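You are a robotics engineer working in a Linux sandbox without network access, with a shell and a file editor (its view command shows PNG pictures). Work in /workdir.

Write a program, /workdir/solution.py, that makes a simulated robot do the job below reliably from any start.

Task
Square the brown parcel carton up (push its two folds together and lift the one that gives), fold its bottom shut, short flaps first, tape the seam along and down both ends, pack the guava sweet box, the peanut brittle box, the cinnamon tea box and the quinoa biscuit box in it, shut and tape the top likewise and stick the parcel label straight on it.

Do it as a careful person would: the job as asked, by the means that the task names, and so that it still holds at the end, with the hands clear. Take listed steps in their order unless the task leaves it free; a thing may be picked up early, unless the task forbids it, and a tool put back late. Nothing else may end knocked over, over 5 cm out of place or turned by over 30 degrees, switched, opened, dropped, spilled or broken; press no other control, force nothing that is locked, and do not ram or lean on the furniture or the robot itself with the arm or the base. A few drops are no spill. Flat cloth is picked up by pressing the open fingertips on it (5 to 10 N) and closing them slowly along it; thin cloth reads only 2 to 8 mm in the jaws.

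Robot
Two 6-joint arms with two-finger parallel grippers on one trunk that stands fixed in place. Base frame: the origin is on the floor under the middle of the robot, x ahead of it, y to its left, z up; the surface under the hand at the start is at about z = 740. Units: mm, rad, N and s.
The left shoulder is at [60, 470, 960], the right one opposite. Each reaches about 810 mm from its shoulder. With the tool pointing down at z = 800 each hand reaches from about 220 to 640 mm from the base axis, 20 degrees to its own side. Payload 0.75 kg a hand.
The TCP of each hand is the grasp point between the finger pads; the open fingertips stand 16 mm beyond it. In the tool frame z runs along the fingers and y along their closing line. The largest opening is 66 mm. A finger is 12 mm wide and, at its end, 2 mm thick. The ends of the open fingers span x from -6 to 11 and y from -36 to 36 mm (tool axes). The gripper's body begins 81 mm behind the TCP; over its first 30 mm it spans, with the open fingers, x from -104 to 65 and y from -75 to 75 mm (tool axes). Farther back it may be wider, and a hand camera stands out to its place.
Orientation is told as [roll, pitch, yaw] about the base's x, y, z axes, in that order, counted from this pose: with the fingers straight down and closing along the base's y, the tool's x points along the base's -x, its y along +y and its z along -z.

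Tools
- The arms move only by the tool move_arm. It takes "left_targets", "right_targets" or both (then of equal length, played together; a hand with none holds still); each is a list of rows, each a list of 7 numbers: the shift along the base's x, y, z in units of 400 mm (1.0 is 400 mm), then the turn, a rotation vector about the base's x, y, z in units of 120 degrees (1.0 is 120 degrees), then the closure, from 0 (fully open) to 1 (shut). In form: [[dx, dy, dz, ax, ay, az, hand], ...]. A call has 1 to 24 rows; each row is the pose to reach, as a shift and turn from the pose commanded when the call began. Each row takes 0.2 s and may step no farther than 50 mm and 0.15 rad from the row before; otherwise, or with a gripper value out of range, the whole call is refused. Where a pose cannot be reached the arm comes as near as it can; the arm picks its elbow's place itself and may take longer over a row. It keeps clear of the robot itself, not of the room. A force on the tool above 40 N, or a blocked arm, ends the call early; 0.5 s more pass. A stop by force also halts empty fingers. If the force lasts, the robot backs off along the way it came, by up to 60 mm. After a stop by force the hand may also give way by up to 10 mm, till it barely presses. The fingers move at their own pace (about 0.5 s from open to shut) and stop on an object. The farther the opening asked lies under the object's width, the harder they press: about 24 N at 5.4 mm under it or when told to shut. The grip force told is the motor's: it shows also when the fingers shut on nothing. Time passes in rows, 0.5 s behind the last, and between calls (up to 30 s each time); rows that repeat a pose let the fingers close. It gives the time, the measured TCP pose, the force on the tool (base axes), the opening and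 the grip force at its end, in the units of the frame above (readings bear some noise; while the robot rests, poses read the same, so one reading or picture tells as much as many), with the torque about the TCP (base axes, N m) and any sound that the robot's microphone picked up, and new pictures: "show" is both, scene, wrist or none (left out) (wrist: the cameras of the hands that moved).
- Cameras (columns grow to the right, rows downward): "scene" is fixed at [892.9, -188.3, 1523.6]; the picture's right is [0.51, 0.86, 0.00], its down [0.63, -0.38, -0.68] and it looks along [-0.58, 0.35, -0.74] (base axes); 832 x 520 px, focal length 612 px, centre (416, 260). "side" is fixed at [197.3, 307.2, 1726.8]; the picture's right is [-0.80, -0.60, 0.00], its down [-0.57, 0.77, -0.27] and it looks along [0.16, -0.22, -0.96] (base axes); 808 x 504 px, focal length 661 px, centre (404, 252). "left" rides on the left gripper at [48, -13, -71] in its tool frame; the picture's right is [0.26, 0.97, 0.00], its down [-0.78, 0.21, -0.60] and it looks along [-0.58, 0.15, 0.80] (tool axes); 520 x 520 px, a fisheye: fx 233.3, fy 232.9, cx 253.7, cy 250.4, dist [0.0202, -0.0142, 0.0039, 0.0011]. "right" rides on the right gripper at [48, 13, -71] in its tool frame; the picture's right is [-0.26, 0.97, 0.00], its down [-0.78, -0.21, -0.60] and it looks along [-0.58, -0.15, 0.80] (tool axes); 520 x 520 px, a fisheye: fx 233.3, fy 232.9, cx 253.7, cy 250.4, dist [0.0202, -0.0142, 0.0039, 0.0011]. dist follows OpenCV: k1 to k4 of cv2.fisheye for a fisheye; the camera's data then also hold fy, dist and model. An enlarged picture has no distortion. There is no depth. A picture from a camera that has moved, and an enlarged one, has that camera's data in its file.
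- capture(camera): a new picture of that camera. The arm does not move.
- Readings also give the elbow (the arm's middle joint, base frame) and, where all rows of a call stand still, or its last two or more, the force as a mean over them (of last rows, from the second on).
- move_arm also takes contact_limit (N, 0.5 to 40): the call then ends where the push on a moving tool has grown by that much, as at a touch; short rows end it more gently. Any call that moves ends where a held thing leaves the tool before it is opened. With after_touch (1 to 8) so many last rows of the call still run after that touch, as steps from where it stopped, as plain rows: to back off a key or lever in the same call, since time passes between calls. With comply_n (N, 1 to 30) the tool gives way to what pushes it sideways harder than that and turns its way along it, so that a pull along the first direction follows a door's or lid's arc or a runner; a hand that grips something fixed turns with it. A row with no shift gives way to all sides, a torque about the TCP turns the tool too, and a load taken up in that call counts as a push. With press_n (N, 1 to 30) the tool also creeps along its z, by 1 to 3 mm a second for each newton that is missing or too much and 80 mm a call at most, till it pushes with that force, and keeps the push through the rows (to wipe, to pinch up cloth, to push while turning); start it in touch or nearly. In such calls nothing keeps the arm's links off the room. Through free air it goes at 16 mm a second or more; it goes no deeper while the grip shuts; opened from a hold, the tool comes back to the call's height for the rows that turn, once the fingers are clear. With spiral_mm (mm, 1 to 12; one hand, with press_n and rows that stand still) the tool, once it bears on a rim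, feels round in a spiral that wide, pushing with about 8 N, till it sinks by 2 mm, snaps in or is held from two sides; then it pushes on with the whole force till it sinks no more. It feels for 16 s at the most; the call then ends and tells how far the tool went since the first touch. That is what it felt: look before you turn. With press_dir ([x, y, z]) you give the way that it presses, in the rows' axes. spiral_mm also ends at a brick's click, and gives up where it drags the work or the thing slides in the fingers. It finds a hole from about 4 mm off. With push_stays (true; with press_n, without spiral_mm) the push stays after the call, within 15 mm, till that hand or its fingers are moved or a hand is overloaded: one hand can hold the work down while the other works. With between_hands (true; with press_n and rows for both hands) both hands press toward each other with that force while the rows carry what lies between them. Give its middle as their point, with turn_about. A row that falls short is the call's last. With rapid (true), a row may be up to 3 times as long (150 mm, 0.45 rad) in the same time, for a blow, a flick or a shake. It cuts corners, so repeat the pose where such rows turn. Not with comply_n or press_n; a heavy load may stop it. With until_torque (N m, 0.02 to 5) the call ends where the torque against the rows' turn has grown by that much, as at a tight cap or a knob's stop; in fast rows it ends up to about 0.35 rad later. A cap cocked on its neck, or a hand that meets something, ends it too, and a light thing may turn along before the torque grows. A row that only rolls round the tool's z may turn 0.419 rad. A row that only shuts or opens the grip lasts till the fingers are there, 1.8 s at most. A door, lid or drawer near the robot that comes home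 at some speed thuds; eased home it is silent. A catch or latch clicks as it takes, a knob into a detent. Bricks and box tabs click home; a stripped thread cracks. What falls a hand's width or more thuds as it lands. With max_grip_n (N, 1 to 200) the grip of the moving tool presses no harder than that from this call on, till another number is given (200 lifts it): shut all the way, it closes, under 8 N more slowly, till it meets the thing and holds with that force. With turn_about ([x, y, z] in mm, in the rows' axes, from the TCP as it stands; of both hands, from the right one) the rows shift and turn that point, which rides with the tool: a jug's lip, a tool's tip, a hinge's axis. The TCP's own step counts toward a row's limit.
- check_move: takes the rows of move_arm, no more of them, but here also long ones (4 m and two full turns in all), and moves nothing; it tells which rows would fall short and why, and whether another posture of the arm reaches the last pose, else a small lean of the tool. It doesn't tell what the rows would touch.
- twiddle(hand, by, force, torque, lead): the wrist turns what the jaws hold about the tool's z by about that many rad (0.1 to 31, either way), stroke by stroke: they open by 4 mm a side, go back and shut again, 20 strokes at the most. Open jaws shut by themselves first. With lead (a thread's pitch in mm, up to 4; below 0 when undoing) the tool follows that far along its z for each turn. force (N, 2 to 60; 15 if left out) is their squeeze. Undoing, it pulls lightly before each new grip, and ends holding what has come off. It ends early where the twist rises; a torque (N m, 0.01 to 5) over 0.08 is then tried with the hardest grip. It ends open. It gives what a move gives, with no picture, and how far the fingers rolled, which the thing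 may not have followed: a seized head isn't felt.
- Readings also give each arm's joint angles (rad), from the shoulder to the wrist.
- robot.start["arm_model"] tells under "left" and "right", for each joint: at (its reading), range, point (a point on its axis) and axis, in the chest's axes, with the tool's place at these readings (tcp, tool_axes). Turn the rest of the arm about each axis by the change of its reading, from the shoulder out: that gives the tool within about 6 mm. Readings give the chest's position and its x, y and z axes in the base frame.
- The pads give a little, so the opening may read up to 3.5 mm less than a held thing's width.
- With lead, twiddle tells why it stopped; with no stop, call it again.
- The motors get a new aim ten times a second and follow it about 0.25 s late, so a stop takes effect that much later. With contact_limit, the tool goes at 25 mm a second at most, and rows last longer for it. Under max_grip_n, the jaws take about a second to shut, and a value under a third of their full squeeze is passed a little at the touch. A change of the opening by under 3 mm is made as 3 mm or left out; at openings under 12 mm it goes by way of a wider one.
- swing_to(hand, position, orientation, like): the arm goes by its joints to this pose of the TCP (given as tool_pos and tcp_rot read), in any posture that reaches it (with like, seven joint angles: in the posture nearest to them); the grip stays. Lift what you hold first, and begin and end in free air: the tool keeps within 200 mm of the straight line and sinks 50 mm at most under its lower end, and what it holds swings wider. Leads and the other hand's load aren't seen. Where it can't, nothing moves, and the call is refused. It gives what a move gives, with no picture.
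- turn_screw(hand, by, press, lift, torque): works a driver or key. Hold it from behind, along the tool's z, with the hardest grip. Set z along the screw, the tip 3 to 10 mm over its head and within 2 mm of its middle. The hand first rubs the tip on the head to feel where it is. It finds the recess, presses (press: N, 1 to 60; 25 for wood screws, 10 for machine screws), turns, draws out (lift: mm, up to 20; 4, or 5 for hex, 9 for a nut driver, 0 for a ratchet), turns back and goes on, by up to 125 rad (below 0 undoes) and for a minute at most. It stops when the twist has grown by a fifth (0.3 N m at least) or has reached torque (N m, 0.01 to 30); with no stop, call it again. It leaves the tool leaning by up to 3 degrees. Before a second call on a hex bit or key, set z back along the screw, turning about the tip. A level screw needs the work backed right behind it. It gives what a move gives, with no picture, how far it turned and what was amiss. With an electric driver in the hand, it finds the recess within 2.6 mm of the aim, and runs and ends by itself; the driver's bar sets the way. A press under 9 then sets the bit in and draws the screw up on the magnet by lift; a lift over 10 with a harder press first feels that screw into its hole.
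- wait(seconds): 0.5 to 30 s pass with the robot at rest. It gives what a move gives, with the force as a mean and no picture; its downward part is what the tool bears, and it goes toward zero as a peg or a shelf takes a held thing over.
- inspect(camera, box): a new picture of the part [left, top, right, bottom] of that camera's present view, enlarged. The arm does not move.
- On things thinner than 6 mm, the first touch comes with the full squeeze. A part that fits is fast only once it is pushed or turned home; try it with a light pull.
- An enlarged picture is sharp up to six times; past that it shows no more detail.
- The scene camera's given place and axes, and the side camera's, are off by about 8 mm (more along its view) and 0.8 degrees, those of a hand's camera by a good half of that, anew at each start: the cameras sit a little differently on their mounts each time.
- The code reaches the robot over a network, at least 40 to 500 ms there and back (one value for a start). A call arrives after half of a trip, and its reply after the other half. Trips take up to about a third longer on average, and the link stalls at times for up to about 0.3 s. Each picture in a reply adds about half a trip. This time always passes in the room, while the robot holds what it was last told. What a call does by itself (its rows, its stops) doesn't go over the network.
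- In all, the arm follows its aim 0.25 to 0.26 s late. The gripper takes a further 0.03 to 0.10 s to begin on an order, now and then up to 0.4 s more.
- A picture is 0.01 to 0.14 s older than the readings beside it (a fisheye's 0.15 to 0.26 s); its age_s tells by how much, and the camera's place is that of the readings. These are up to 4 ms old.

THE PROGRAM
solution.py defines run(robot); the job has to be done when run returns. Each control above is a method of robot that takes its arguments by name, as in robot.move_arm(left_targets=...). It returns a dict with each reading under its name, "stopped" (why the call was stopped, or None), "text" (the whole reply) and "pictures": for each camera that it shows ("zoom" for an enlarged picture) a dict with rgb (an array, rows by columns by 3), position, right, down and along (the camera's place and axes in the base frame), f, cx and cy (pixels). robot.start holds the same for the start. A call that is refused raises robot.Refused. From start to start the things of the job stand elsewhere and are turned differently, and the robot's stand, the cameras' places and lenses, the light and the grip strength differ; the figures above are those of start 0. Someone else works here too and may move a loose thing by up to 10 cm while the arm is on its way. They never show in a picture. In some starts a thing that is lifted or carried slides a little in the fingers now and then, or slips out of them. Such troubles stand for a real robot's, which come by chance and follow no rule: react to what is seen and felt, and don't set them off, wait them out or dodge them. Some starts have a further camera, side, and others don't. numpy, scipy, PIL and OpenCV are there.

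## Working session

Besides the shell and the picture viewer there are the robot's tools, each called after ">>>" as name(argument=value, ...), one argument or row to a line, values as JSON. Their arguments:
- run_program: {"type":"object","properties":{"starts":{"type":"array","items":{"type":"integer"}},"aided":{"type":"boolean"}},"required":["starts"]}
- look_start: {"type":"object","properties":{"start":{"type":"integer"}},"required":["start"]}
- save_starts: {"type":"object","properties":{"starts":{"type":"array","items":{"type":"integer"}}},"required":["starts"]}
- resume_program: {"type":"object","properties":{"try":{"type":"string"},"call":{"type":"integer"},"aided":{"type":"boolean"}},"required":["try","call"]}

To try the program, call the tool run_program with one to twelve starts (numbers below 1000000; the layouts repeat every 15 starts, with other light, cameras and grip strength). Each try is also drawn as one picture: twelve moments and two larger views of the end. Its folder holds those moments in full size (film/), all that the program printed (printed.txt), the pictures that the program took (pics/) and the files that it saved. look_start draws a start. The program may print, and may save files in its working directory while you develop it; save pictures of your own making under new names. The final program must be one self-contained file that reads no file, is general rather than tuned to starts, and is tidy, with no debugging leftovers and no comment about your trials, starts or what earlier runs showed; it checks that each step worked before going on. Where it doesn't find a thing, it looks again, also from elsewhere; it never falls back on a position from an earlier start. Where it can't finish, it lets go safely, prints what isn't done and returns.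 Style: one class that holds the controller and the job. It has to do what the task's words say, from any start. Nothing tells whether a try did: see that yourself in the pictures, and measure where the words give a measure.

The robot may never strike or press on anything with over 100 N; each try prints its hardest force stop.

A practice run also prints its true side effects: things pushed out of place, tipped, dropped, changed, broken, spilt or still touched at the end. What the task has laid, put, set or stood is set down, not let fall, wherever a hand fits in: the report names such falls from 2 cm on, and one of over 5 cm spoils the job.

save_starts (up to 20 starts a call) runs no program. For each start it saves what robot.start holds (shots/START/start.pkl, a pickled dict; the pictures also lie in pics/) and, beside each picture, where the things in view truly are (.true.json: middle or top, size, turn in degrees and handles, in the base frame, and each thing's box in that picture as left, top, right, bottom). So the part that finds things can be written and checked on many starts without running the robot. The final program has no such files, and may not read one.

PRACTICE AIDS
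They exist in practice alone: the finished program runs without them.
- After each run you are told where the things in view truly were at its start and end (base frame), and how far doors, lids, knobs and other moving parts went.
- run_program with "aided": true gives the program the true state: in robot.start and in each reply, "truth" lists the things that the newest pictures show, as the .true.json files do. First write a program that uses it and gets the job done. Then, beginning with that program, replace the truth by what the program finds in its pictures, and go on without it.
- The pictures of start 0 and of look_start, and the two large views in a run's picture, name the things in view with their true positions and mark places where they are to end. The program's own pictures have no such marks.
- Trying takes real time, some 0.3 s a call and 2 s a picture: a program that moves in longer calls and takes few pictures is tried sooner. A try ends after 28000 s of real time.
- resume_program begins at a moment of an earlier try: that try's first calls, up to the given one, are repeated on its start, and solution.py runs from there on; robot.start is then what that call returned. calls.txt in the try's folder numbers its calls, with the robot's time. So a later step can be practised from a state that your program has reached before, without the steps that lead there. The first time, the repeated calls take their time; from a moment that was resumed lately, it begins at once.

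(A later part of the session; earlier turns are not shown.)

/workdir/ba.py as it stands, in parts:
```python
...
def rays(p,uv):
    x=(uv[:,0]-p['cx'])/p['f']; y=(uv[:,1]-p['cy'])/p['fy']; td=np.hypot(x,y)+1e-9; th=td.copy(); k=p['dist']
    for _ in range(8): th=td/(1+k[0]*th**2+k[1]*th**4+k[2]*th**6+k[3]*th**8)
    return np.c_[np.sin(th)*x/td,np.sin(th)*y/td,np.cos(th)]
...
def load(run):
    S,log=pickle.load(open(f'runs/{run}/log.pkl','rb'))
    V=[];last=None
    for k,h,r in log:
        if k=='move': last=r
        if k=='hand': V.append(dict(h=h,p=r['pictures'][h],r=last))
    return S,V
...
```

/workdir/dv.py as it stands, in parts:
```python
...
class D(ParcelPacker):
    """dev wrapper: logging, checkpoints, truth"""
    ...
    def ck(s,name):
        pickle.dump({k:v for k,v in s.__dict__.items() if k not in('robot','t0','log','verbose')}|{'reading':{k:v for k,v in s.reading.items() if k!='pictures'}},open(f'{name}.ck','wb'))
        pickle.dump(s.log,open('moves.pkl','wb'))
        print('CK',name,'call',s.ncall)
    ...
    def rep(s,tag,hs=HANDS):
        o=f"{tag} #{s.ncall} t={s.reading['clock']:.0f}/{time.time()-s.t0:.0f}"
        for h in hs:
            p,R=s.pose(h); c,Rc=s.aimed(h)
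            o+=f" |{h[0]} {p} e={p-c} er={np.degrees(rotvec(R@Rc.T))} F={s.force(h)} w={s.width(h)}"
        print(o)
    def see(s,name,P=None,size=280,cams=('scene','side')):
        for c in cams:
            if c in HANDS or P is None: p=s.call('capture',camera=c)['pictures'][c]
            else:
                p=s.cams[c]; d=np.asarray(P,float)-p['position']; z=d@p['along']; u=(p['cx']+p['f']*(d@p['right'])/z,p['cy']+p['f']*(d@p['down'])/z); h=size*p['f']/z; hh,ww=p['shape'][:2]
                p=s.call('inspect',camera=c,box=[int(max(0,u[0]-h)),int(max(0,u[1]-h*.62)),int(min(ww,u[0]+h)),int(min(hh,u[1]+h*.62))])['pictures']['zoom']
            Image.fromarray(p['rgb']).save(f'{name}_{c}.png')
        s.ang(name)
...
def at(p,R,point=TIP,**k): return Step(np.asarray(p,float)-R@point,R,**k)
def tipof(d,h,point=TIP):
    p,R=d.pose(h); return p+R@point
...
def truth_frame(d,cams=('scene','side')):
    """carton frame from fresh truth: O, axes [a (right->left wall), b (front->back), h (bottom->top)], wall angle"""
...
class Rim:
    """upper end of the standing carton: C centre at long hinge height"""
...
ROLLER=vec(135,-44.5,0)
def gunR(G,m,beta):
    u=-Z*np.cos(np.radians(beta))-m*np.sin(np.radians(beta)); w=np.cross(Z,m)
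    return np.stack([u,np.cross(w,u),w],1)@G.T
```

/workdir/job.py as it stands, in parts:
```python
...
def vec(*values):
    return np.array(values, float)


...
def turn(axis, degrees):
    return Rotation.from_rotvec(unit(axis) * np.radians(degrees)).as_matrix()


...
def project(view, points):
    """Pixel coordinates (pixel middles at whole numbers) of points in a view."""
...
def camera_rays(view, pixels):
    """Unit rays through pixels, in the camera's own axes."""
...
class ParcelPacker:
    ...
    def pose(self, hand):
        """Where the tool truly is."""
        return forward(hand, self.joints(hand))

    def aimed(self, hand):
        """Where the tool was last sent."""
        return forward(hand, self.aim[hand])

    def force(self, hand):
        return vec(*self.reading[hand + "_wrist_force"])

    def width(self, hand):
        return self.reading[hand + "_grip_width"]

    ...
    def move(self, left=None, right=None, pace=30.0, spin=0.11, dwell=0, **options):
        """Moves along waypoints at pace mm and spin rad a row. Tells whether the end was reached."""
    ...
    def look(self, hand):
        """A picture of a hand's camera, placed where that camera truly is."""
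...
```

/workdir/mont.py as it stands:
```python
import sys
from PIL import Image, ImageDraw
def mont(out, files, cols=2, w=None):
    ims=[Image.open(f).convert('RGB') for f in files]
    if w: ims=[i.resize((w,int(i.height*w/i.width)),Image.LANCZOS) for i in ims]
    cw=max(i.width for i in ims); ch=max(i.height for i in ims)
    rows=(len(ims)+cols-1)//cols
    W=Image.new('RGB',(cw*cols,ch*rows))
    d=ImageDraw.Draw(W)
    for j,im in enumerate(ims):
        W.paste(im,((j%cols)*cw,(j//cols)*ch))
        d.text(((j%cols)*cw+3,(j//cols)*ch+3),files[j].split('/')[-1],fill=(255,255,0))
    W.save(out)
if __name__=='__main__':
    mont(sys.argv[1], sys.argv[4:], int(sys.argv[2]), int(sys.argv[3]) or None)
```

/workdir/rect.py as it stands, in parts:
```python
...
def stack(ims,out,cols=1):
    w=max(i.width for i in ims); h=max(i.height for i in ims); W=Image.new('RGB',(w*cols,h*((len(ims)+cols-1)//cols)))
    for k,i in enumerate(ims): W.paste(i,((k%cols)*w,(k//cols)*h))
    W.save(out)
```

>>> resume_program(
  try="029_start11",
  call=195,
  aided=true,
)

```text
start 11: the program ran to its end; ended at 296 s after 5 calls; force stops 0; side effects: parcel back bottom is still touched; parcel front bottom is still touched; parcel gun is still touched; picture: runs/030_start11/film.png
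truly, at the start (base frame, mm): brown parcel carton middle [372.0, 294.0, 742.0], turned -88.0 degrees; guava sweet box middle [328.0, -54.0, 768.0], turned -89.0 degrees; brown parcel carton inside top [328.0, 292.0, 818.0], turned -88.0 degrees; peanut brittle box middle [331.0, -166.0, 766.0], turned -89.0 degrees; cinnamon tea box middle [414.0, -52.0, 769.0], turned -89.0 degrees; quinoa biscuit box middle [417.0, -164.0, 767.0], turned -89.0 degrees; parcel label middle [533.0, -31.0, 815.0], turned -110.0 degrees; brown parcel carton left top flap middle [456.0, 332.0, 748.0], turned to 0.0 degrees (shut 90.0, open 0.0); brown parcel carton left wall middle [371.0, 329.0, 748.0], turned to 2.0 degrees (shut 90.0, open 0.0); brown parcel carton front top flap middle [461.0, 297.0, 742.0], turned to 0.0 degrees (shut 90.0, open 0.0); goods board middle [373.0, -109.0, 744.0], turned -89.0 degrees; brown parcel carton left bottom flap middle [286.0, 326.0, 748.0], turned to 0.0 degrees (shut 90.0, open 0.0); brown parcel carton back bottom flap middle [289.0, 141.0, 751.0], turned to 0.0 degrees (shut 90.0, open 0.0); brown parcel carton front bottom flap middle [283.0, 291.0, 742.0], turned to 0.0 degrees (shut 90.0, open 0.0); brown parcel carton back wall middle [378.0, 144.0, 751.0], turned to 178.0 degrees (shut 90.0, open 0.0); brown parcel carton back top flap middle [466.0, 147.0, 751.0], turned to 0.0 degrees (shut 90.0, open 0.0)
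truly, at the end (base frame, mm): brown parcel carton middle [358.0, 200.0, 866.0], turned -88.0 degrees; guava sweet box middle [328.0, -54.0, 768.0], turned -89.0 degrees; brown parcel carton inside top [435.0, 204.0, 911.0], turned -88.0 degrees; peanut brittle box middle [331.0, -166.0, 766.0], turned -89.0 degrees; cinnamon tea box middle [414.0, -52.0, 769.0], turned -89.0 degrees; quinoa biscuit box middle [417.0, -164.0, 767.0], turned -89.0 degrees; parcel label middle [533.0, -31.0, 815.0], turned -110.0 degrees; brown parcel carton right bottom flap middle [438.0, 130.0, 913.0], turned to 90.0 degrees (shut 90.0, open 0.0); brown parcel carton right wall middle [439.0, 92.0, 866.0], turned to 89.7 degrees (shut 90.0, open 0.0); red tape gun middle [433.0, 241.0, 1081.0], turned -87.0 degrees; brown parcel carton back bottom flap middle [473.0, 205.0, 917.0], turned to 90.3 degrees (shut 90.0, open 0.0); brown parcel carton front bottom flap middle [396.0, 202.0, 917.0], turned to 90.3 degrees (shut 90.0, open 0.0); brown parcel carton back wall middle [511.0, 206.0, 866.0], turned to 90.3 degrees (shut 90.0, open 0.0); brown parcel carton right top flap middle [439.0, 92.0, 781.0], turned to -0.0 degrees (shut 90.0, open 0.0); brown parcel carton left bottom flap middle [432.0, 277.0, 913.0], turned to 90.0 degrees (shut 90.0, open 0.0); brown parcel carton back top flap middle [511.0, 206.0, 778.0], turned to 1.3 degrees (shut 90.0, open 0.0)
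truly, parts that move: brown parcel carton left top flap turns from 90 (shut) to 0 (open) degrees: 0 at the start, 0 to 0 on the way, 0 at the end; brown parcel carton left wall turns from 90 (shut) to 0 (open) degrees: 2 at the start, 2 to 89.7 on the way, 89.7 at the end; brown parcel carton front top flap turns from 90 (shut) to 0 (open) degrees: 0 at the start, 0 to 0.6 on the way, 0.6 at the end; brown parcel carton left bottom flap turns from 90 (shut) to 0 (open) degrees: 0 at the start, 0 to 90 on the way, 90 at the end; brown parcel carton back bottom flap turns from 90 (shut) to 0 (open) degrees: 0 at the start, 0 to 90.3 on the way, 90.3 at the end; brown parcel carton front bottom flap turns from 90 (shut) to 0 (open) degrees: 0 at the start, 0 to 90.3 on the way, 90.3 at the end; brown parcel carton back wall turns from 90 (shut) to 0 (open) degrees: 178 at the start, 90.3 to 178 on the way, 90.3 at the end; brown parcel carton back top flap turns from 90 (shut) to 0 (open) degrees: 0 at the start, 0 to 1.4 on the way, 1.3 at the end
s: wall 90/90 bottom L90,R90,F90,B90 top L0,R-0,F1,B1 c [358.0, 200.0, 866.0] -88.0 90 in [435.0, 204.0, 911.0] -88.0
```

```bash
cd /workdir/runs/030_start11 && python3 ../../mont.py ../../v/a.png 3 520 l.png zl.png r.png zr.png s_side.png
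```

```text
(no output)
```

View /workdir/v/a.png

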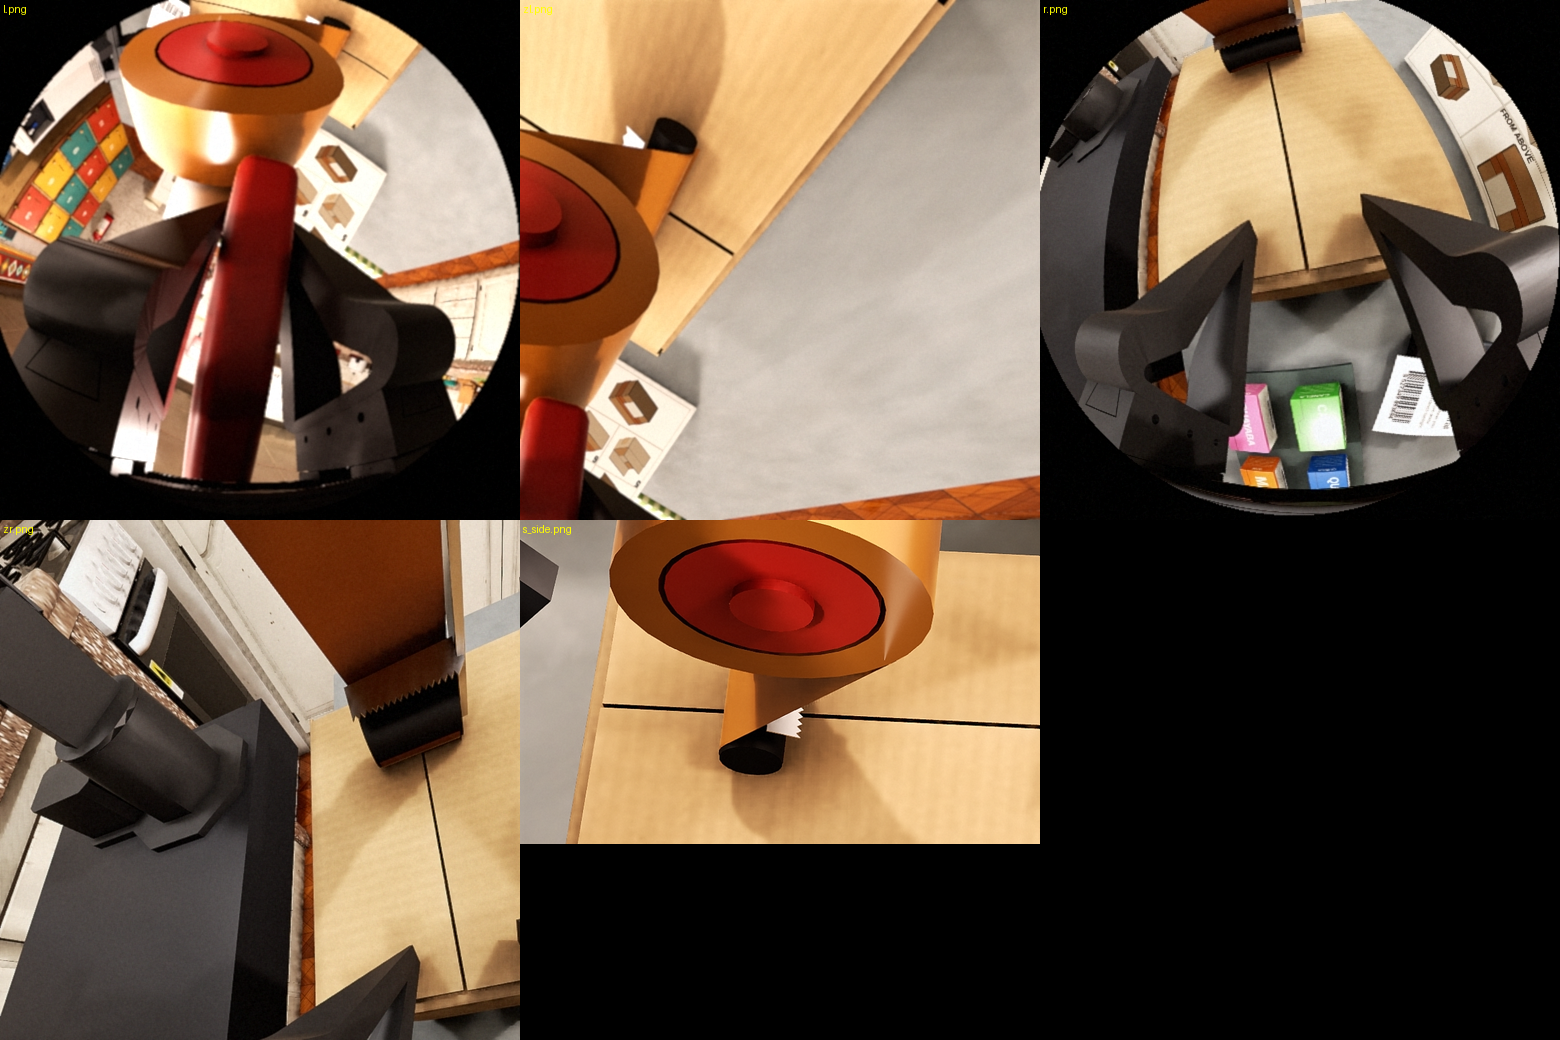

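```bash
cd /workdir && python3 - <<'E'
from dv import *
from PIL import ImageDraw
v,c,G,T=pickle.load(open('runs/030_start11/view.pkl','rb')); vr=pickle.load(open('runs/030_start11/viewr.pkl','rb'))
print(T['red tape gun']); p,R=v['tool']; print(c,G)
def W(x): return p+(c+x@G.T)@R.T
t=np.linspace(0,6.3,60); circ=lambda u,vv,w,r: np.c_[u+r*np.cos(t),vv+r*np.sin(t),w+0*t]
cur=[circ(30,14,25,54),circ(30,14,25,38),circ(135,-44.5,25,12),circ(135,-44.5,-24,12),np.array([[-29,-24,16],[-29,-2,16],[-153,-2,16],[-153,-24,16],[-29,-24,16]],float)]
ims=[]
for w,box in((v,(100,0,400,200)),(vr,(130,0,330,133))):
    s=900/(box[2]-box[0]); im=Image.fromarray(w['rgb']).crop(box).resize((900,600),Image.BICUBIC); d=ImageDraw.Draw(im)
    for k in cur: d.line([tuple(x) for x in (project(w,W(k))+.5-box[:2])*s],fill=(0,255,255))
    ims.append(im)
from rect import stack; stack(ims,'v/a.png',2)
E
```

```text
{'name': 'red tape gun', 'centre': [433.0, 240.0, 1081.0], 'size': [307.0, 125.0, 58.0], 'yaw': -87.0, 'tilt': 90, 'foot_top_z': [915.0, 1246.0], 'handles': [[430.0, 285.0, 1165.0]]}
[ 31.9 -16.8  41.1] [[ 0.6 -0.   0.8]
 [-0.  -1.  -0. ]
 [ 0.8 -0.  -0.6]]
```

View /workdir/v/a.png

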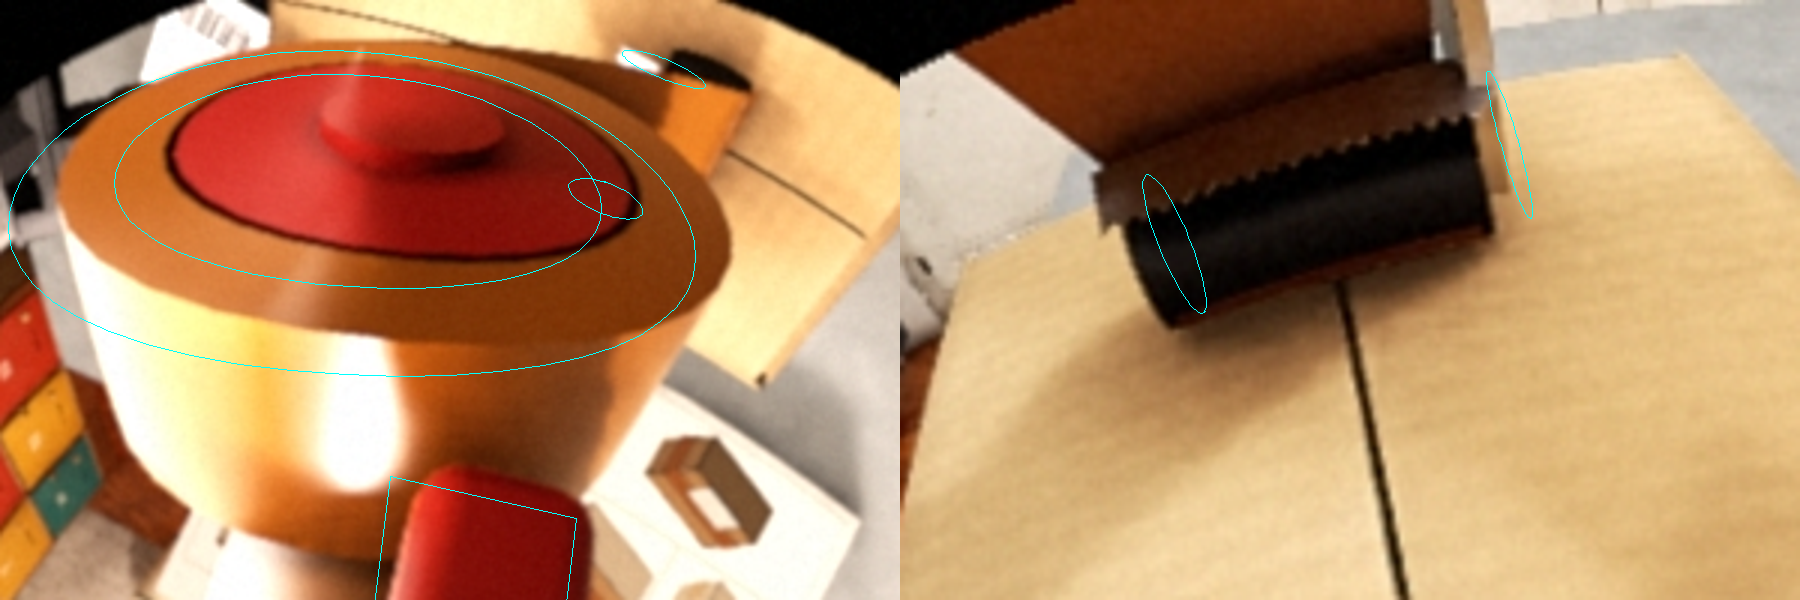

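```bash
cd /workdir && cat >> dv.py <<'E'
def held(x):
    """gun origin and axes in the tool from (u of TCP, w of TCP, droop deg, twist deg)"""
    c,n=np.cos(np.radians(x[2])),np.sin(np.radians(x[2])); G=np.array([[c,0,n],[0,-1,0],[n,0,-c]])@turn(Z,x[3])
    return -G@vec(x[0],-13,x[1]),G
def fit_held(v,x0=(-50,0,53,0),rad=37.5,verbose=False):
    p,R=v['tool']; rgb=v['rgb'].astype(float); red=(rgb[...,0]>1.9*rgb[...,1]+8)&(rgb[...,1]<1.5*rgb[...,2]+8)
    c,G=held(x0); u=project(v,p+R@(c+G@vec(30,14,25))).round().astype(int)
    lab,n=ndimage.label(ndimage.binary_opening(red,iterations=1)); ids=lab[max(0,u[1]-15):u[1]+15,u[0]-30:u[0]+30]; m=ndimage.binary_fill_holes(lab==np.bincount(ids[ids>0]).argmax())
    hull=cv2.convexHull(np.argwhere(m)[:,::-1].astype(np.int32))[:,0]; rays=camera_rays(v,hull)@v['R'].T@R; o=R.T@(v['p']-p)
    def f(x):
        c,G=held(x); a=(o-c)@G; d=rays@G; q=a+d*((25-a[2])/d[:,2])[:,None]
        return np.r_[np.hypot(q[:,0]-30,q[:,1]-14)-rad,(x-x0)/vec(5,3,4,5)]
    s=least_squares(f,vec(*x0),loss='soft_l1')
    if verbose: print(s.x,np.abs(s.fun).mean())
    return s.x
E
python3 - <<'E'
from dv import *
from PIL import ImageDraw
v,c,G,T=pickle.load(open('runs/030_start11/view.pkl','rb')); vr=pickle.load(open('runs/030_start11/viewr.pkl','rb'))
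for rad in (35,36,37,38,39): x=fit_held(v,rad=rad,verbose=True); c,G=held(x); p,R=v['tool']; print('  roller',p+R@(c+G@ROLLER))
x=fit_held(v,rad=37); c,G=held(x)
def W(x): return p+(c+x@G.T)@R.T
t=np.linspace(0,6.3,60); circ=lambda u,vv,w,r: np.c_[u+r*np.cos(t),vv+r*np.sin(t),w+0*t]
cur=[circ(30,14,25,54),circ(30,14,25,37),circ(135,-44.5,25,12),circ(135,-44.5,-24,12),np.array([[-29,-24,16],[-29,-2,16],[-153,-2,16],[-153,-24,16],[-29,-24,16]],float)]
ims=[]
for w,box in((v,(100,0,400,200)),(vr,(130,0,330,133))):
    s=700/(box[2]-box[0]); im=Image.fromarray(w['rgb']).crop(box).resize((700,467),Image.BICUBIC); d=ImageDraw.Draw(im)
    for k in cur: d.line([tuple(x) for x in (project(w,W(k))+.5-box[:2])*s],fill=(0,255,255))
    ims.append(im)
from rect import stack; stack(ims,'v/a.png',2)
E
```

```text
[-50.1  -6.   53.8  -1.1] 0.42770217198369204
  roller [432.6 250.1 938.5]
[-53.2  -4.7  53.9  -0.8] 0.43662655006152634
  roller [434.2 248.2 935.7]
[-56.4  -3.4  53.9  -0.5] 0.44662127066451085
  roller [435.8 246.4 932.9]
[-59.5  -2.1  54.   -0.2] 0.4564844458924983
  roller [437.4 244.5 930.1]
[-62.6  -0.8  54.    0.1] 0.4661100386563656
  roller [439.  242.8 927.3]
```

View /workdir/v/a.png

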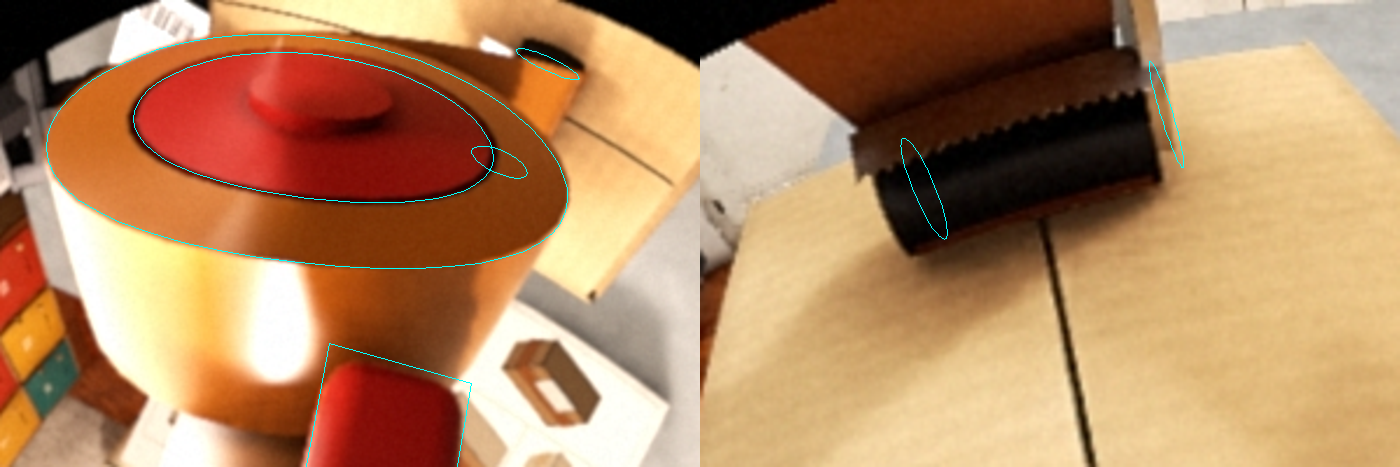

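```bash
cd /workdir && cat > solution.py <<'E'
import sys; sys.path.insert(0,'/workdir')
from dv import *
def run(robot):
    d=D(robot,ck='029_start11/down'); O,F,th=truth_frame(d); r=Rim(O,F)
    x0=(-57.5,-2,52.5,0); c,G=held(x0); roller=c+G@ROLLER; m=r.a; top=r.C+2*Z; W=3.5*Z; ax=np.stack([r.a,r.b,Z],1)
    def gun(k,size=130,cams=['scene']):
        d.see(k,tipof(d,'left',roller),size,cams=cams); x=fit_held(d.look('left'),x0); c2,G2=held(x); p,R=d.pose('left')
        print('   held',x,'roller',(p+R@(c2+G2@ROLLER)-top)@ax,'rigid',(p+R@roller-top)@ax,'aim',(d.aimed('left')[0]+d.aimed('left')[1]@roller-top)@ax); d.rep(k,['left'])
    p=top+42*m+12*Z; E=top+114*m
    d.move(at(p,gunR(G,m,10),roller,push=W-2*Z),pace=4,dwell=2); gun('light',cams=[])
    d.move(at(p+30*m,gunR(G,m,10),roller),pace=5,dwell=2); gun('mid',cams=[])
    d.move(at(E+12*Z,gunR(G,m,10),roller),pace=5,dwell=2); gun('edge'); d.ck('edge')
    for g,b in ((30,20),(60,35),(90,55)):
        n=Z*np.cos(np.radians(g))+m*np.sin(np.radians(g)); d.move(at(E+12*n,gunR(G,m,b),roller,push=W-2*n),pace=4,spin=.06,dwell=2); gun(f'g{g}',cams=['scene'] if g==90 else [])
    d.move(at(E+12*m-25*Z,gunR(G,m,55),roller),pace=5,dwell=2); gun('w25',cams=[])
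    d.move(at(E+12*m-50*Z,gunR(G,m,55),roller),pace=5,dwell=2); gun('wall',cams=['scene','side']); d.ck('wall')
E
```

```text
(no output)
```

>>> resume_program(
  try="029_start11",
  call=195,
  aided=true,
)

```text
start 11: the program ran to its end; ended at 323 s after 22 calls; force stops 0; side effects: parcel back bottom is still touched; parcel front bottom is still touched; parcel gun is still touched; picture: runs/031_start11/film.png
truly, at the start (base frame, mm): brown parcel carton middle [372.0, 294.0, 742.0], turned -88.0 degrees; guava sweet box middle [328.0, -54.0, 768.0], turned -89.0 degrees; brown parcel carton inside top [328.0, 292.0, 818.0], turned -88.0 degrees; peanut brittle box middle [331.0, -166.0, 766.0], turned -89.0 degrees; cinnamon tea box middle [414.0, -52.0, 769.0], turned -89.0 degrees; quinoa biscuit box middle [417.0, -164.0, 767.0], turned -89.0 degrees; parcel label middle [533.0, -31.0, 815.0], turned -110.0 degrees; brown parcel carton left top flap middle [456.0, 332.0, 748.0], turned to 0.0 degrees (shut 90.0, open 0.0); brown parcel carton left wall middle [371.0, 329.0, 748.0], turned to 2.0 degrees (shut 90.0, open 0.0); brown parcel carton front top flap middle [461.0, 297.0, 742.0], turned to 0.0 degrees (shut 90.0, open 0.0); goods board middle [373.0, -109.0, 744.0], turned -89.0 degrees; brown parcel carton left bottom flap middle [286.0, 326.0, 748.0], turned to 0.0 degrees (shut 90.0, open 0.0); brown parcel carton back bottom flap middle [289.0, 141.0, 751.0], turned to 0.0 degrees (shut 90.0, open 0.0); brown parcel carton front bottom flap middle [283.0, 291.0, 742.0], turned to 0.0 degrees (shut 90.0, open 0.0); brown parcel carton back wall middle [378.0, 144.0, 751.0], turned to 178.0 degrees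 (shut 90.0, open 0.0); brown parcel carton back top flap middle [466.0, 147.0, 751.0], turned to 0.0 degrees (shut 90.0, open 0.0)
truly, at the end (base frame, mm): brown parcel carton middle [358.0, 200.0, 866.0], turned -88.0 degrees; guava sweet box middle [328.0, -54.0, 768.0], turned -89.0 degrees; brown parcel carton inside top [435.0, 204.0, 911.0], turned -88.0 degrees; peanut brittle box middle [331.0, -166.0, 766.0], turned -89.0 degrees; cinnamon tea box middle [414.0, -52.0, 769.0], turned -89.0 degrees; quinoa biscuit box middle [417.0, -164.0, 767.0], turned -89.0 degrees; parcel label middle [533.0, -31.0, 815.0], turned -110.0 degrees; brown parcel carton right bottom flap middle [438.0, 130.0, 913.0], turned to 90.0 degrees (shut 90.0, open 0.0); brown parcel carton right wall middle [439.0, 92.0, 866.0], turned to 89.7 degrees (shut 90.0, open 0.0); red tape gun middle [424.0, 416.0, 987.0], turned -88.0 degrees; brown parcel carton back bottom flap middle [473.0, 205.0, 917.0], turned to 90.3 degrees (shut 90.0, open 0.0); brown parcel carton front bottom flap middle [396.0, 202.0, 917.0], turned to 90.3 degrees (shut 90.0, open 0.0); brown parcel carton back wall middle [512.0, 206.0, 866.0], turned to 90.3 degrees (shut 90.0, open 0.0); brown parcel carton right top flap middle [439.0, 92.0, 782.0], turned to -0.0 degrees (shut 90.0, open 0.0); brown parcel carton left bottom flap middle [432.0, 277.0, 913.0], turned to 90.0 degrees (shut 90.0, open 0.0); brown parcel carton front top flap middle [358.0, 201.0, 778.0], turned to 0.4 degrees (shut 90.0, open 0.0)
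truly, parts that move: brown parcel carton left top flap turns from 90 (shut) to 0 (open) degrees: 0 at the start, 0 to 0 on the way, 0 at the end; brown parcel carton left wall turns from 90 (shut) to 0 (open) degrees: 2 at the start, 2 to 2 on the way, 2 at the end; brown parcel carton front top flap turns from 90 (shut) to 0 (open) degrees: 0 at the start, 0 to 0.6 on the way, 0.4 at the end; brown parcel carton left bottom flap turns from 90 (shut) to 0 (open) degrees: 0 at the start, 0 to 90 on the way, 90 at the end; brown parcel carton back bottom flap turns from 90 (shut) to 0 (open) degrees: 0 at the start, 0 to 90.3 on the way, 90.3 at the end; brown parcel carton front bottom flap turns from 90 (shut) to 0 (open) degrees: 0 at the start, 0 to 90.3 on the way, 90.3 at the end; brown parcel carton back wall turns from 90 (shut) to 0 (open) degrees: 178 at the start, 90.3 to 178 on the way, 90.3 at the end; brown parcel carton back top flap turns from 90 (shut) to 0 (open) degrees: 0 at the start, 0 to 1.5 on the way, 1.5 at the end
.1 -0.3  1. ] er=[ 0.2  0.1 -0.1] F=[-2.8  2.2 -2.7] w=21.8
  sound 200 heard: rip
mid: wall 90/90 bottom L90,R90,F90,B90 top L0,R-0,F0,B1 c [358.0, 200.0, 866.0] -88.0 90 in [435.0, 204.0, 911.0] -88.0
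   held [-57.2  -3.3  54.   -0.2] roller [72.1  3.2 13.3] rigid [71.4 -0.5 13. ] aim [72. -0. 12.]
mid #201 t=299/12 |l [ 432.6  276.  1126.8] e=[-0.8 -1.7  1. ] er=[ 0.3 -0.1 -0.4] F=[ 4.5 -3.6  3.8] w=21.8
  sound 202 heard: rip
edge: wall 90/90 bottom L90,R90,F90,B90 top L0,R-0,F0,B2 c [358.0, 200.0, 866.0] -88.0 90 in [435.0, 204.0, 911.0] -88.0
   held [-56.2  -4.6  54.9  -0.4] roller [116.8   3.1   9.5] rigid [115.2  -2.3   8.3] aim [114.  -0.  12.]
edge #204 t=302/20 |l [ 431.8  318.6 1122.1] e=[ 0.2 -1.  -3.7] er=[ 0.6  0.7 -0.5] F=[ 4.9 -3.3 -0.5] w=21.8
CK edge call 204
g30: wall 90/90 bottom L90,R90,F90,B90 top L0,R-0,F0,B2 c [358.0, 200.0, 866.0] -88.0 90 in [435.0, 204.0, 911.0] -88.0
   held [-57.2  -3.5  54.1  -0.5] roller [121.6   2.6   7.9] rigid [120.1  -1.2   8. ] aim [120.   -0.   10.4]
g30 #206 t=306/26 |l [ 430.6  357.3 1118.8] e=[ 0.7 -2.2 -2. ] er=[ 0.7  0.4 -0.8] F=[ 5.1 -1.7 -1.3] w=21.8
g60: wall 90/90 bottom L90,R90,F90,B90 top L0,R-0,F0,B2 c [358.0, 200.0, 866.0] -88.0 90 in [435.0, 204.0, 911.0] -88.0
   held [-58.6  -2.7  53.8  -0.1] roller [123.3  -0.6   1.8] rigid [123.8  -4.4   2.9] aim [124.4   0.    6. ]
g60 #208 t=311/33 |l [ 425.9  409.2 1098.5] e=[-1.8 -2.9 -2. ] er=[ 0.7  0.2 -1.3] F=[-0.7 -1.2 -2.4] w=21.8
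g90: wall 90/90 bottom L90,R90,F90,B90 top L0,R-0,F0,B2 c [358.0, 200.0, 866.0] -88.0 90 in [435.0, 204.0, 911.0] -88.0
   held [-58.8  -2.8  53.7  -0.2] roller [123.1   0.6  -3.6] rigid [123.8  -2.7  -2.5] aim [126.  -0.   0.]
g90 #211 t=316/43 |l [ 425.   464.9 1054.1] e=[-0.3 -3.8 -0.9] er=[ 0.7 -0.4 -1.3] F=[ 0.9 -1.3 -1.7] w=21.8
w25: wall 90/90 bottom L90,R90,F90,B90 top L0,R-0,F0,B2 c [358.0, 200.0, 866.0] -88.0 90 in [435.0, 204.0, 911.0] -88.0
   held [-58.7  -2.4  53.6  -0. ] roller [124.3   1.2 -28.7] rigid [125.3  -2.2 -28. ] aim [126.   0. -25.]
w25 #213 t=319/48 |l [ 424.4  465.7 1029.4] e=[-0.9 -3.1 -0.6] er=[ 1.  -0.6 -1.1] F=[ 0.8  0.1 -1.5] w=21.8
wall: wall 90/90 bottom L90,R90,F90,B90 top L0,R-0,F0,B2 c [358.0, 200.0, 866.0] -88.0 90 in [435.0, 204.0, 911.0] -88.0
   held [-58.2  -2.8  53.7  -0.3] roller [125.    2.3 -53.6] rigid [125.   -1.  -52.5] aim [126.  -0. -50.]
wall #217 t=322/55 |l [ 425.1  465.7 1004.5] e=[-0.3 -3.1 -0.4] er=[ 0.9 -0.6 -0.9] F=[ 0.2  1.5 -1.1] w=21.8
CK wall call 217
```

```bash
cd /workdir/runs/031_start11 && python3 ../../mont.py ../../v/a.png 2 620 edge_scene.png g90_scene.png wall_scene.png wall_side.png
```

```text
(no output)
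```

View /workdir/v/a.png

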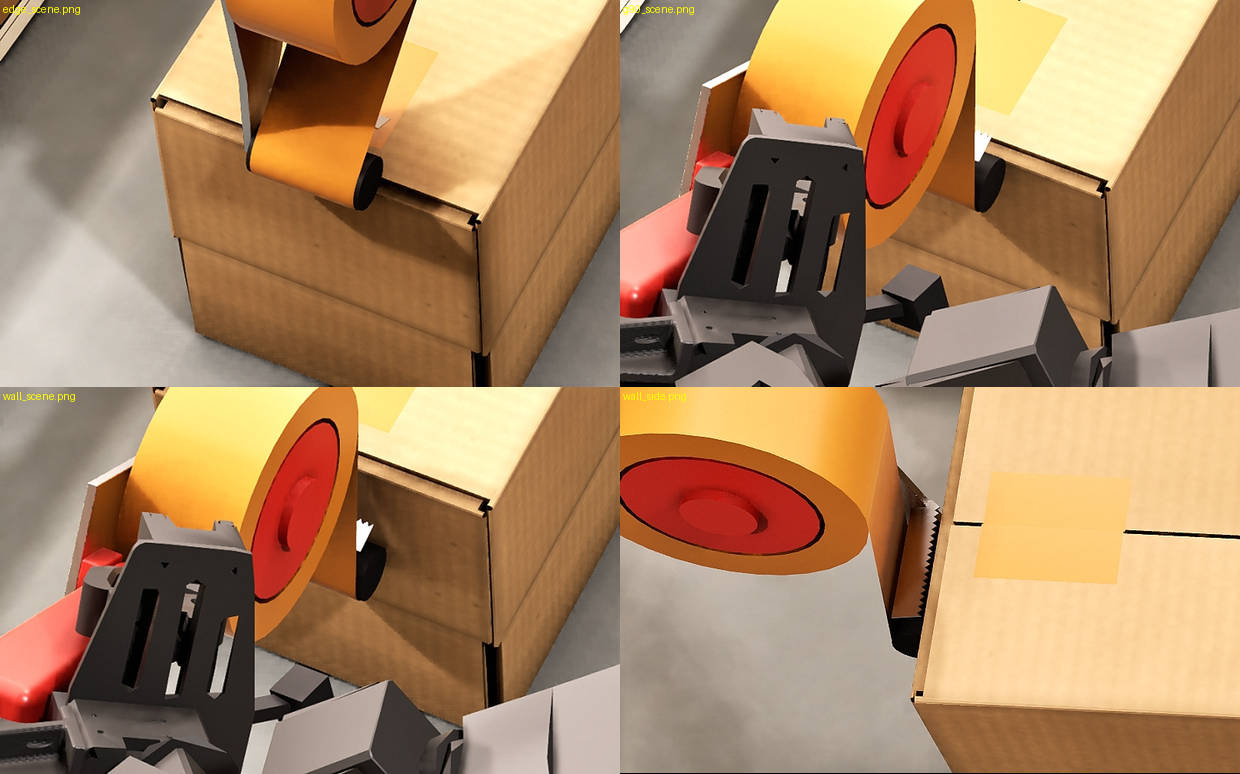

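```bash
cd /workdir
cat > solution.py <<'E'
import sys; sys.path.insert(0,'/workdir')
from dv import *
def run(robot):
    d=D(robot,ck='031_start11/wall'); O,F,th=truth_frame(d); r=Rim(O,F)
    x0=(-57.5,-2,52.5,0); c,G=held(x0); roller=c+G@ROLLER; m=r.a; top=r.C+2*Z; W=3.5*Z; ax=np.stack([r.a,r.b,Z],1)
    def gun(k,size=130,cams=['scene']):
        if cams: d.see(k,tipof(d,'left',roller),size,cams=cams)
        x=fit_held(d.look('left'),x0); c2,G2=held(x); p,R=d.pose('left')
        print(k,d.ncall,'held',x,'roller',(p+R@(c2+G2@ROLLER)-top)@ax,'rigid',(p+R@roller-top)@ax,d.force('left'),d.width('left'))
    E=top+114*m
    for f,z in ((2,-60),(3,-45),(4,-60),(5,-45),(6,-60)):
        d.move(at(E+12*m+z*Z,gunR(G,m,70),roller,push=W-f*m),pace=3,dwell=2); gun(f'f{f}',cams=[])
    d.move(at(E+12*m-50*Z,gunR(G,m,90),roller,push=W-7*m),pace=3,dwell=2); gun('b90',cams=[])
    d.move(at(E+12*m-10*Z,gunR(G,m,90),roller),pace=3,dwell=2); gun('up',cams=[])
    d.move(at(E+12*m-60*Z,gunR(G,m,90),roller),pace=3,dwell=2); gun('dn',cams=[]); d.ck('dn')
    d.move(at(E+70*m-60*Z,gunR(G,m,70),roller,push=W),pace=6,dwell=2); d.see('off',E,130,['scene'])
E
```

```text
(no output)
```

>>> resume_program(
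  try="031_start11",
  call=217,
  aided=true,
)

```text
start 11: the program ran to its end; ended at 358 s after 20 calls; force stops 0; side effects: parcel back bottom is still touched; parcel front bottom is still touched; parcel gun is still touched; picture: runs/032_start11/film.png
truly, at the start (base frame, mm): brown parcel carton middle [372.0, 294.0, 742.0], turned -88.0 degrees; guava sweet box middle [328.0, -54.0, 768.0], turned -89.0 degrees; brown parcel carton inside top [328.0, 292.0, 818.0], turned -88.0 degrees; peanut brittle box middle [331.0, -166.0, 766.0], turned -89.0 degrees; cinnamon tea box middle [414.0, -52.0, 769.0], turned -89.0 degrees; quinoa biscuit box middle [417.0, -164.0, 767.0], turned -89.0 degrees; parcel label middle [533.0, -31.0, 815.0], turned -110.0 degrees; brown parcel carton left top flap middle [456.0, 332.0, 748.0], turned to 0.0 degrees (shut 90.0, open 0.0); brown parcel carton left wall middle [371.0, 329.0, 748.0], turned to 2.0 degrees (shut 90.0, open 0.0); brown parcel carton front top flap middle [461.0, 297.0, 742.0], turned to 0.0 degrees (shut 90.0, open 0.0); goods board middle [373.0, -109.0, 744.0], turned -89.0 degrees; brown parcel carton left bottom flap middle [286.0, 326.0, 748.0], turned to 0.0 degrees (shut 90.0, open 0.0); brown parcel carton back bottom flap middle [289.0, 141.0, 751.0], turned to 0.0 degrees (shut 90.0, open 0.0); brown parcel carton front bottom flap middle [283.0, 291.0, 742.0], turned to 0.0 degrees (shut 90.0, open 0.0); brown parcel carton back wall middle [378.0, 144.0, 751.0], turned to 178.0 degrees (shut 90.0, open 0.0); brown parcel carton back top flap middle [466.0, 147.0, 751.0], turned to 0.0 degrees (shut 90.0, open 0.0)
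truly, at the end (base frame, mm): brown parcel carton middle [358.0, 200.0, 866.0], turned -88.0 degrees; guava sweet box middle [328.0, -54.0, 768.0], turned -89.0 degrees; brown parcel carton inside top [435.0, 203.0, 911.0], turned -88.0 degrees; peanut brittle box middle [331.0, -166.0, 766.0], turned -89.0 degrees; cinnamon tea box middle [414.0, -52.0, 769.0], turned -89.0 degrees; quinoa biscuit box middle [417.0, -164.0, 767.0], turned -89.0 degrees; parcel label middle [533.0, -31.0, 815.0], turned -110.0 degrees; brown parcel carton right bottom flap middle [438.0, 130.0, 913.0], turned to 90.0 degrees (shut 90.0, open 0.0); brown parcel carton right wall middle [439.0, 91.0, 866.0], turned to 89.7 degrees (shut 90.0, open 0.0); red tape gun middle [423.0, 505.0, 947.0], turned -87.0 degrees; brown parcel carton back bottom flap middle [474.0, 204.0, 917.0], turned to 90.3 degrees (shut 90.0, open 0.0); brown parcel carton front bottom flap middle [396.0, 202.0, 917.0], turned to 90.3 degrees (shut 90.0, open 0.0); brown parcel carton back wall middle [512.0, 206.0, 866.0], turned to 90.3 degrees (shut 90.0, open 0.0); brown parcel carton right top flap middle [439.0, 91.0, 782.0], turned to -0.0 degrees (shut 90.0, open 0.0); brown parcel carton left bottom flap middle [432.0, 277.0, 913.0], turned to 90.0 degrees (shut 90.0, open 0.0); brown parcel carton back top flap middle [511.0, 206.0, 778.0], turned to 1.5 degrees (shut 90.0, open 0.0)
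truly, parts that move: brown parcel carton left top flap turns from 90 (shut) to 0 (open) degrees: 0 at the start, 0 to 0 on the way, 0 at the end; brown parcel carton left wall turns from 90 (shut) to 0 (open) degrees: 2 at the start, 2 to 89.7 on the way, 89.7 at the end; brown parcel carton front top flap turns from 90 (shut) to 0 (open) degrees: 0 at the start, 0 to 0.6 on the way, 0.4 at the end; brown parcel carton left bottom flap turns from 90 (shut) to 0 (open) degrees: 0 at the start, 0 to 90 on the way, 90 at the end; brown parcel carton back bottom flap turns from 90 (shut) to 0 (open) degrees: 0 at the start, 0 to 90.3 on the way, 90.3 at the end; brown parcel carton front bottom flap turns from 90 (shut) to 0 (open) degrees: 0 at the start, 0 to 90.3 on the way, 90.3 at the end; brown parcel carton back wall turns from 90 (shut) to 0 (open) degrees: 178 at the start, 90.3 to 178 on the way, 90.3 at the end; brown parcel carton back top flap turns from 90 (shut) to 0 (open) degrees: 0 at the start, 0 to 1.5 on the way, 1.5 at the end
   frame [434.8 203.4 866.3] a 92.3 h [  -0.    0. -100.] wall 89.7 n 9 res 1.9
f2 221 held [-58.4  -2.3  53.4  -0. ] roller [122.9   0.6 -64.8] rigid [123.7  -2.1 -64.4] [-3.5 -2.5 -3.4] 21.8
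f3 223 held [-58.7  -2.3  53.5  -0.1] roller [122.7   1.  -49.7] rigid [123.8  -2.1 -49. ] [-1.3 -0.3 -7.9] 21.8
f4 225 held [-58.7  -2.3  53.5   0.1] roller [122.4   0.8 -65.2] rigid [123.7  -2.2 -65.1] [ 0.4  1.7 -2.3] 21.8
f5 227 held [-58.8  -2.   53.5  -0.3] roller [122.6  -1.4 -51.7] rigid [123.4  -4.6 -50.5] [ 0.   0.9 -8.2] 21.8
f6 229 held [-58.5  -2.7  53.6  -0.5] roller [123.1  -2.  -67.5] rigid [123.3  -4.9 -65.8] [-0.3  3.3 -2.1] 21.8
b90 231 held [-59.6  -2.3  53.7  -1.6] roller [120.   -1.1 -62.4] rigid [121.1  -5.  -57.1] [-2.3  0.8 -1.5] 22.1
up 233 held [-59.8  -1.4  53.3  -1.6] roller [119.6  -1.3 -22.9] rigid [121.   -4.8 -17.6] [ 3.1  5.  -8.4] 22.1
  sound 234 heard: snap, rip
dn 235 held [-59.2  -2.1  53.7  -1.7] roller [122.3   1.2 -70.3] rigid [122.9  -2.8 -64.6] [-3.9  1.2 -1. ] 22.1
CK dn call 235
off: wall 90/90 bottom L90,R90,F90,B90 top L0,R-0,F0,B2 c [358.0, 200.0, 866.0] -88.0 90 in [435.0, 203.0, 911.0] -88.0
```

View /workdir/runs/032_start11/off_scene.png

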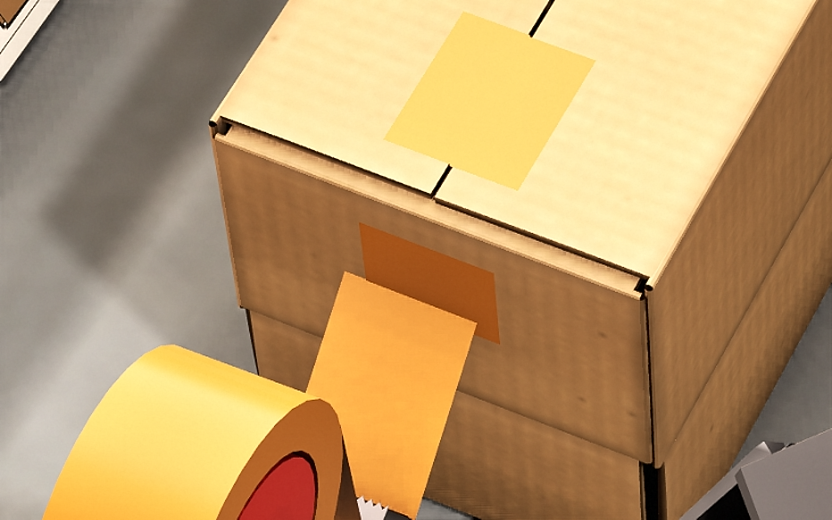

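```bash
cd /workdir && cat > solution.py <<'E'
import sys; sys.path.insert(0,'/workdir')
from dv import *
def run(robot):
    d=D(robot,ck='029_start11/down'); O,F,th=truth_frame(d); r=Rim(O,F)
    x0=(-57.5,-2,52.5,0); c,G=held(x0); roller=c+G@ROLLER; m=r.a; top=r.C+2*Z; W=3.5*Z; ax=np.stack([r.a,r.b,Z],1)
    def say(k):
        p,R=d.pose('left'); print(k,d.ncall,'rigid',(p+R@roller-top)@ax,d.force('left'),d.width('left'))
    E=top+113*m; f=6
    for a in (42,60,80,95,105,113):
        d.move(at(top+a*m+12*Z,gunR(G,m,0),roller,push=W-f*Z),pace=4,dwell=1); say(f'a{a}')
    for g in (20,45,70,90):
        n=Z*np.cos(np.radians(g))+m*np.sin(np.radians(g)); d.move(at(E+12*n,gunR(G,m,g*.9),roller,push=W-f*n),pace=4,spin=.06,dwell=1); say(f'g{g}')
    d.ck('g90')
    for z in (10,20,30,40,50):
        d.move(at(E+12*m-z*Z,gunR(G,m,81),roller),pace=4,dwell=1); say(f'z{z}')
        if z in(30,40): d.ck(f'z{z}')
    d.ck('wall')
    d.move(at(E+60*m-70*Z,gunR(G,m,70),roller,push=W),pace=6,dwell=2); d.see('off',E,130,['scene'])
E
```

```text
(no output)
```

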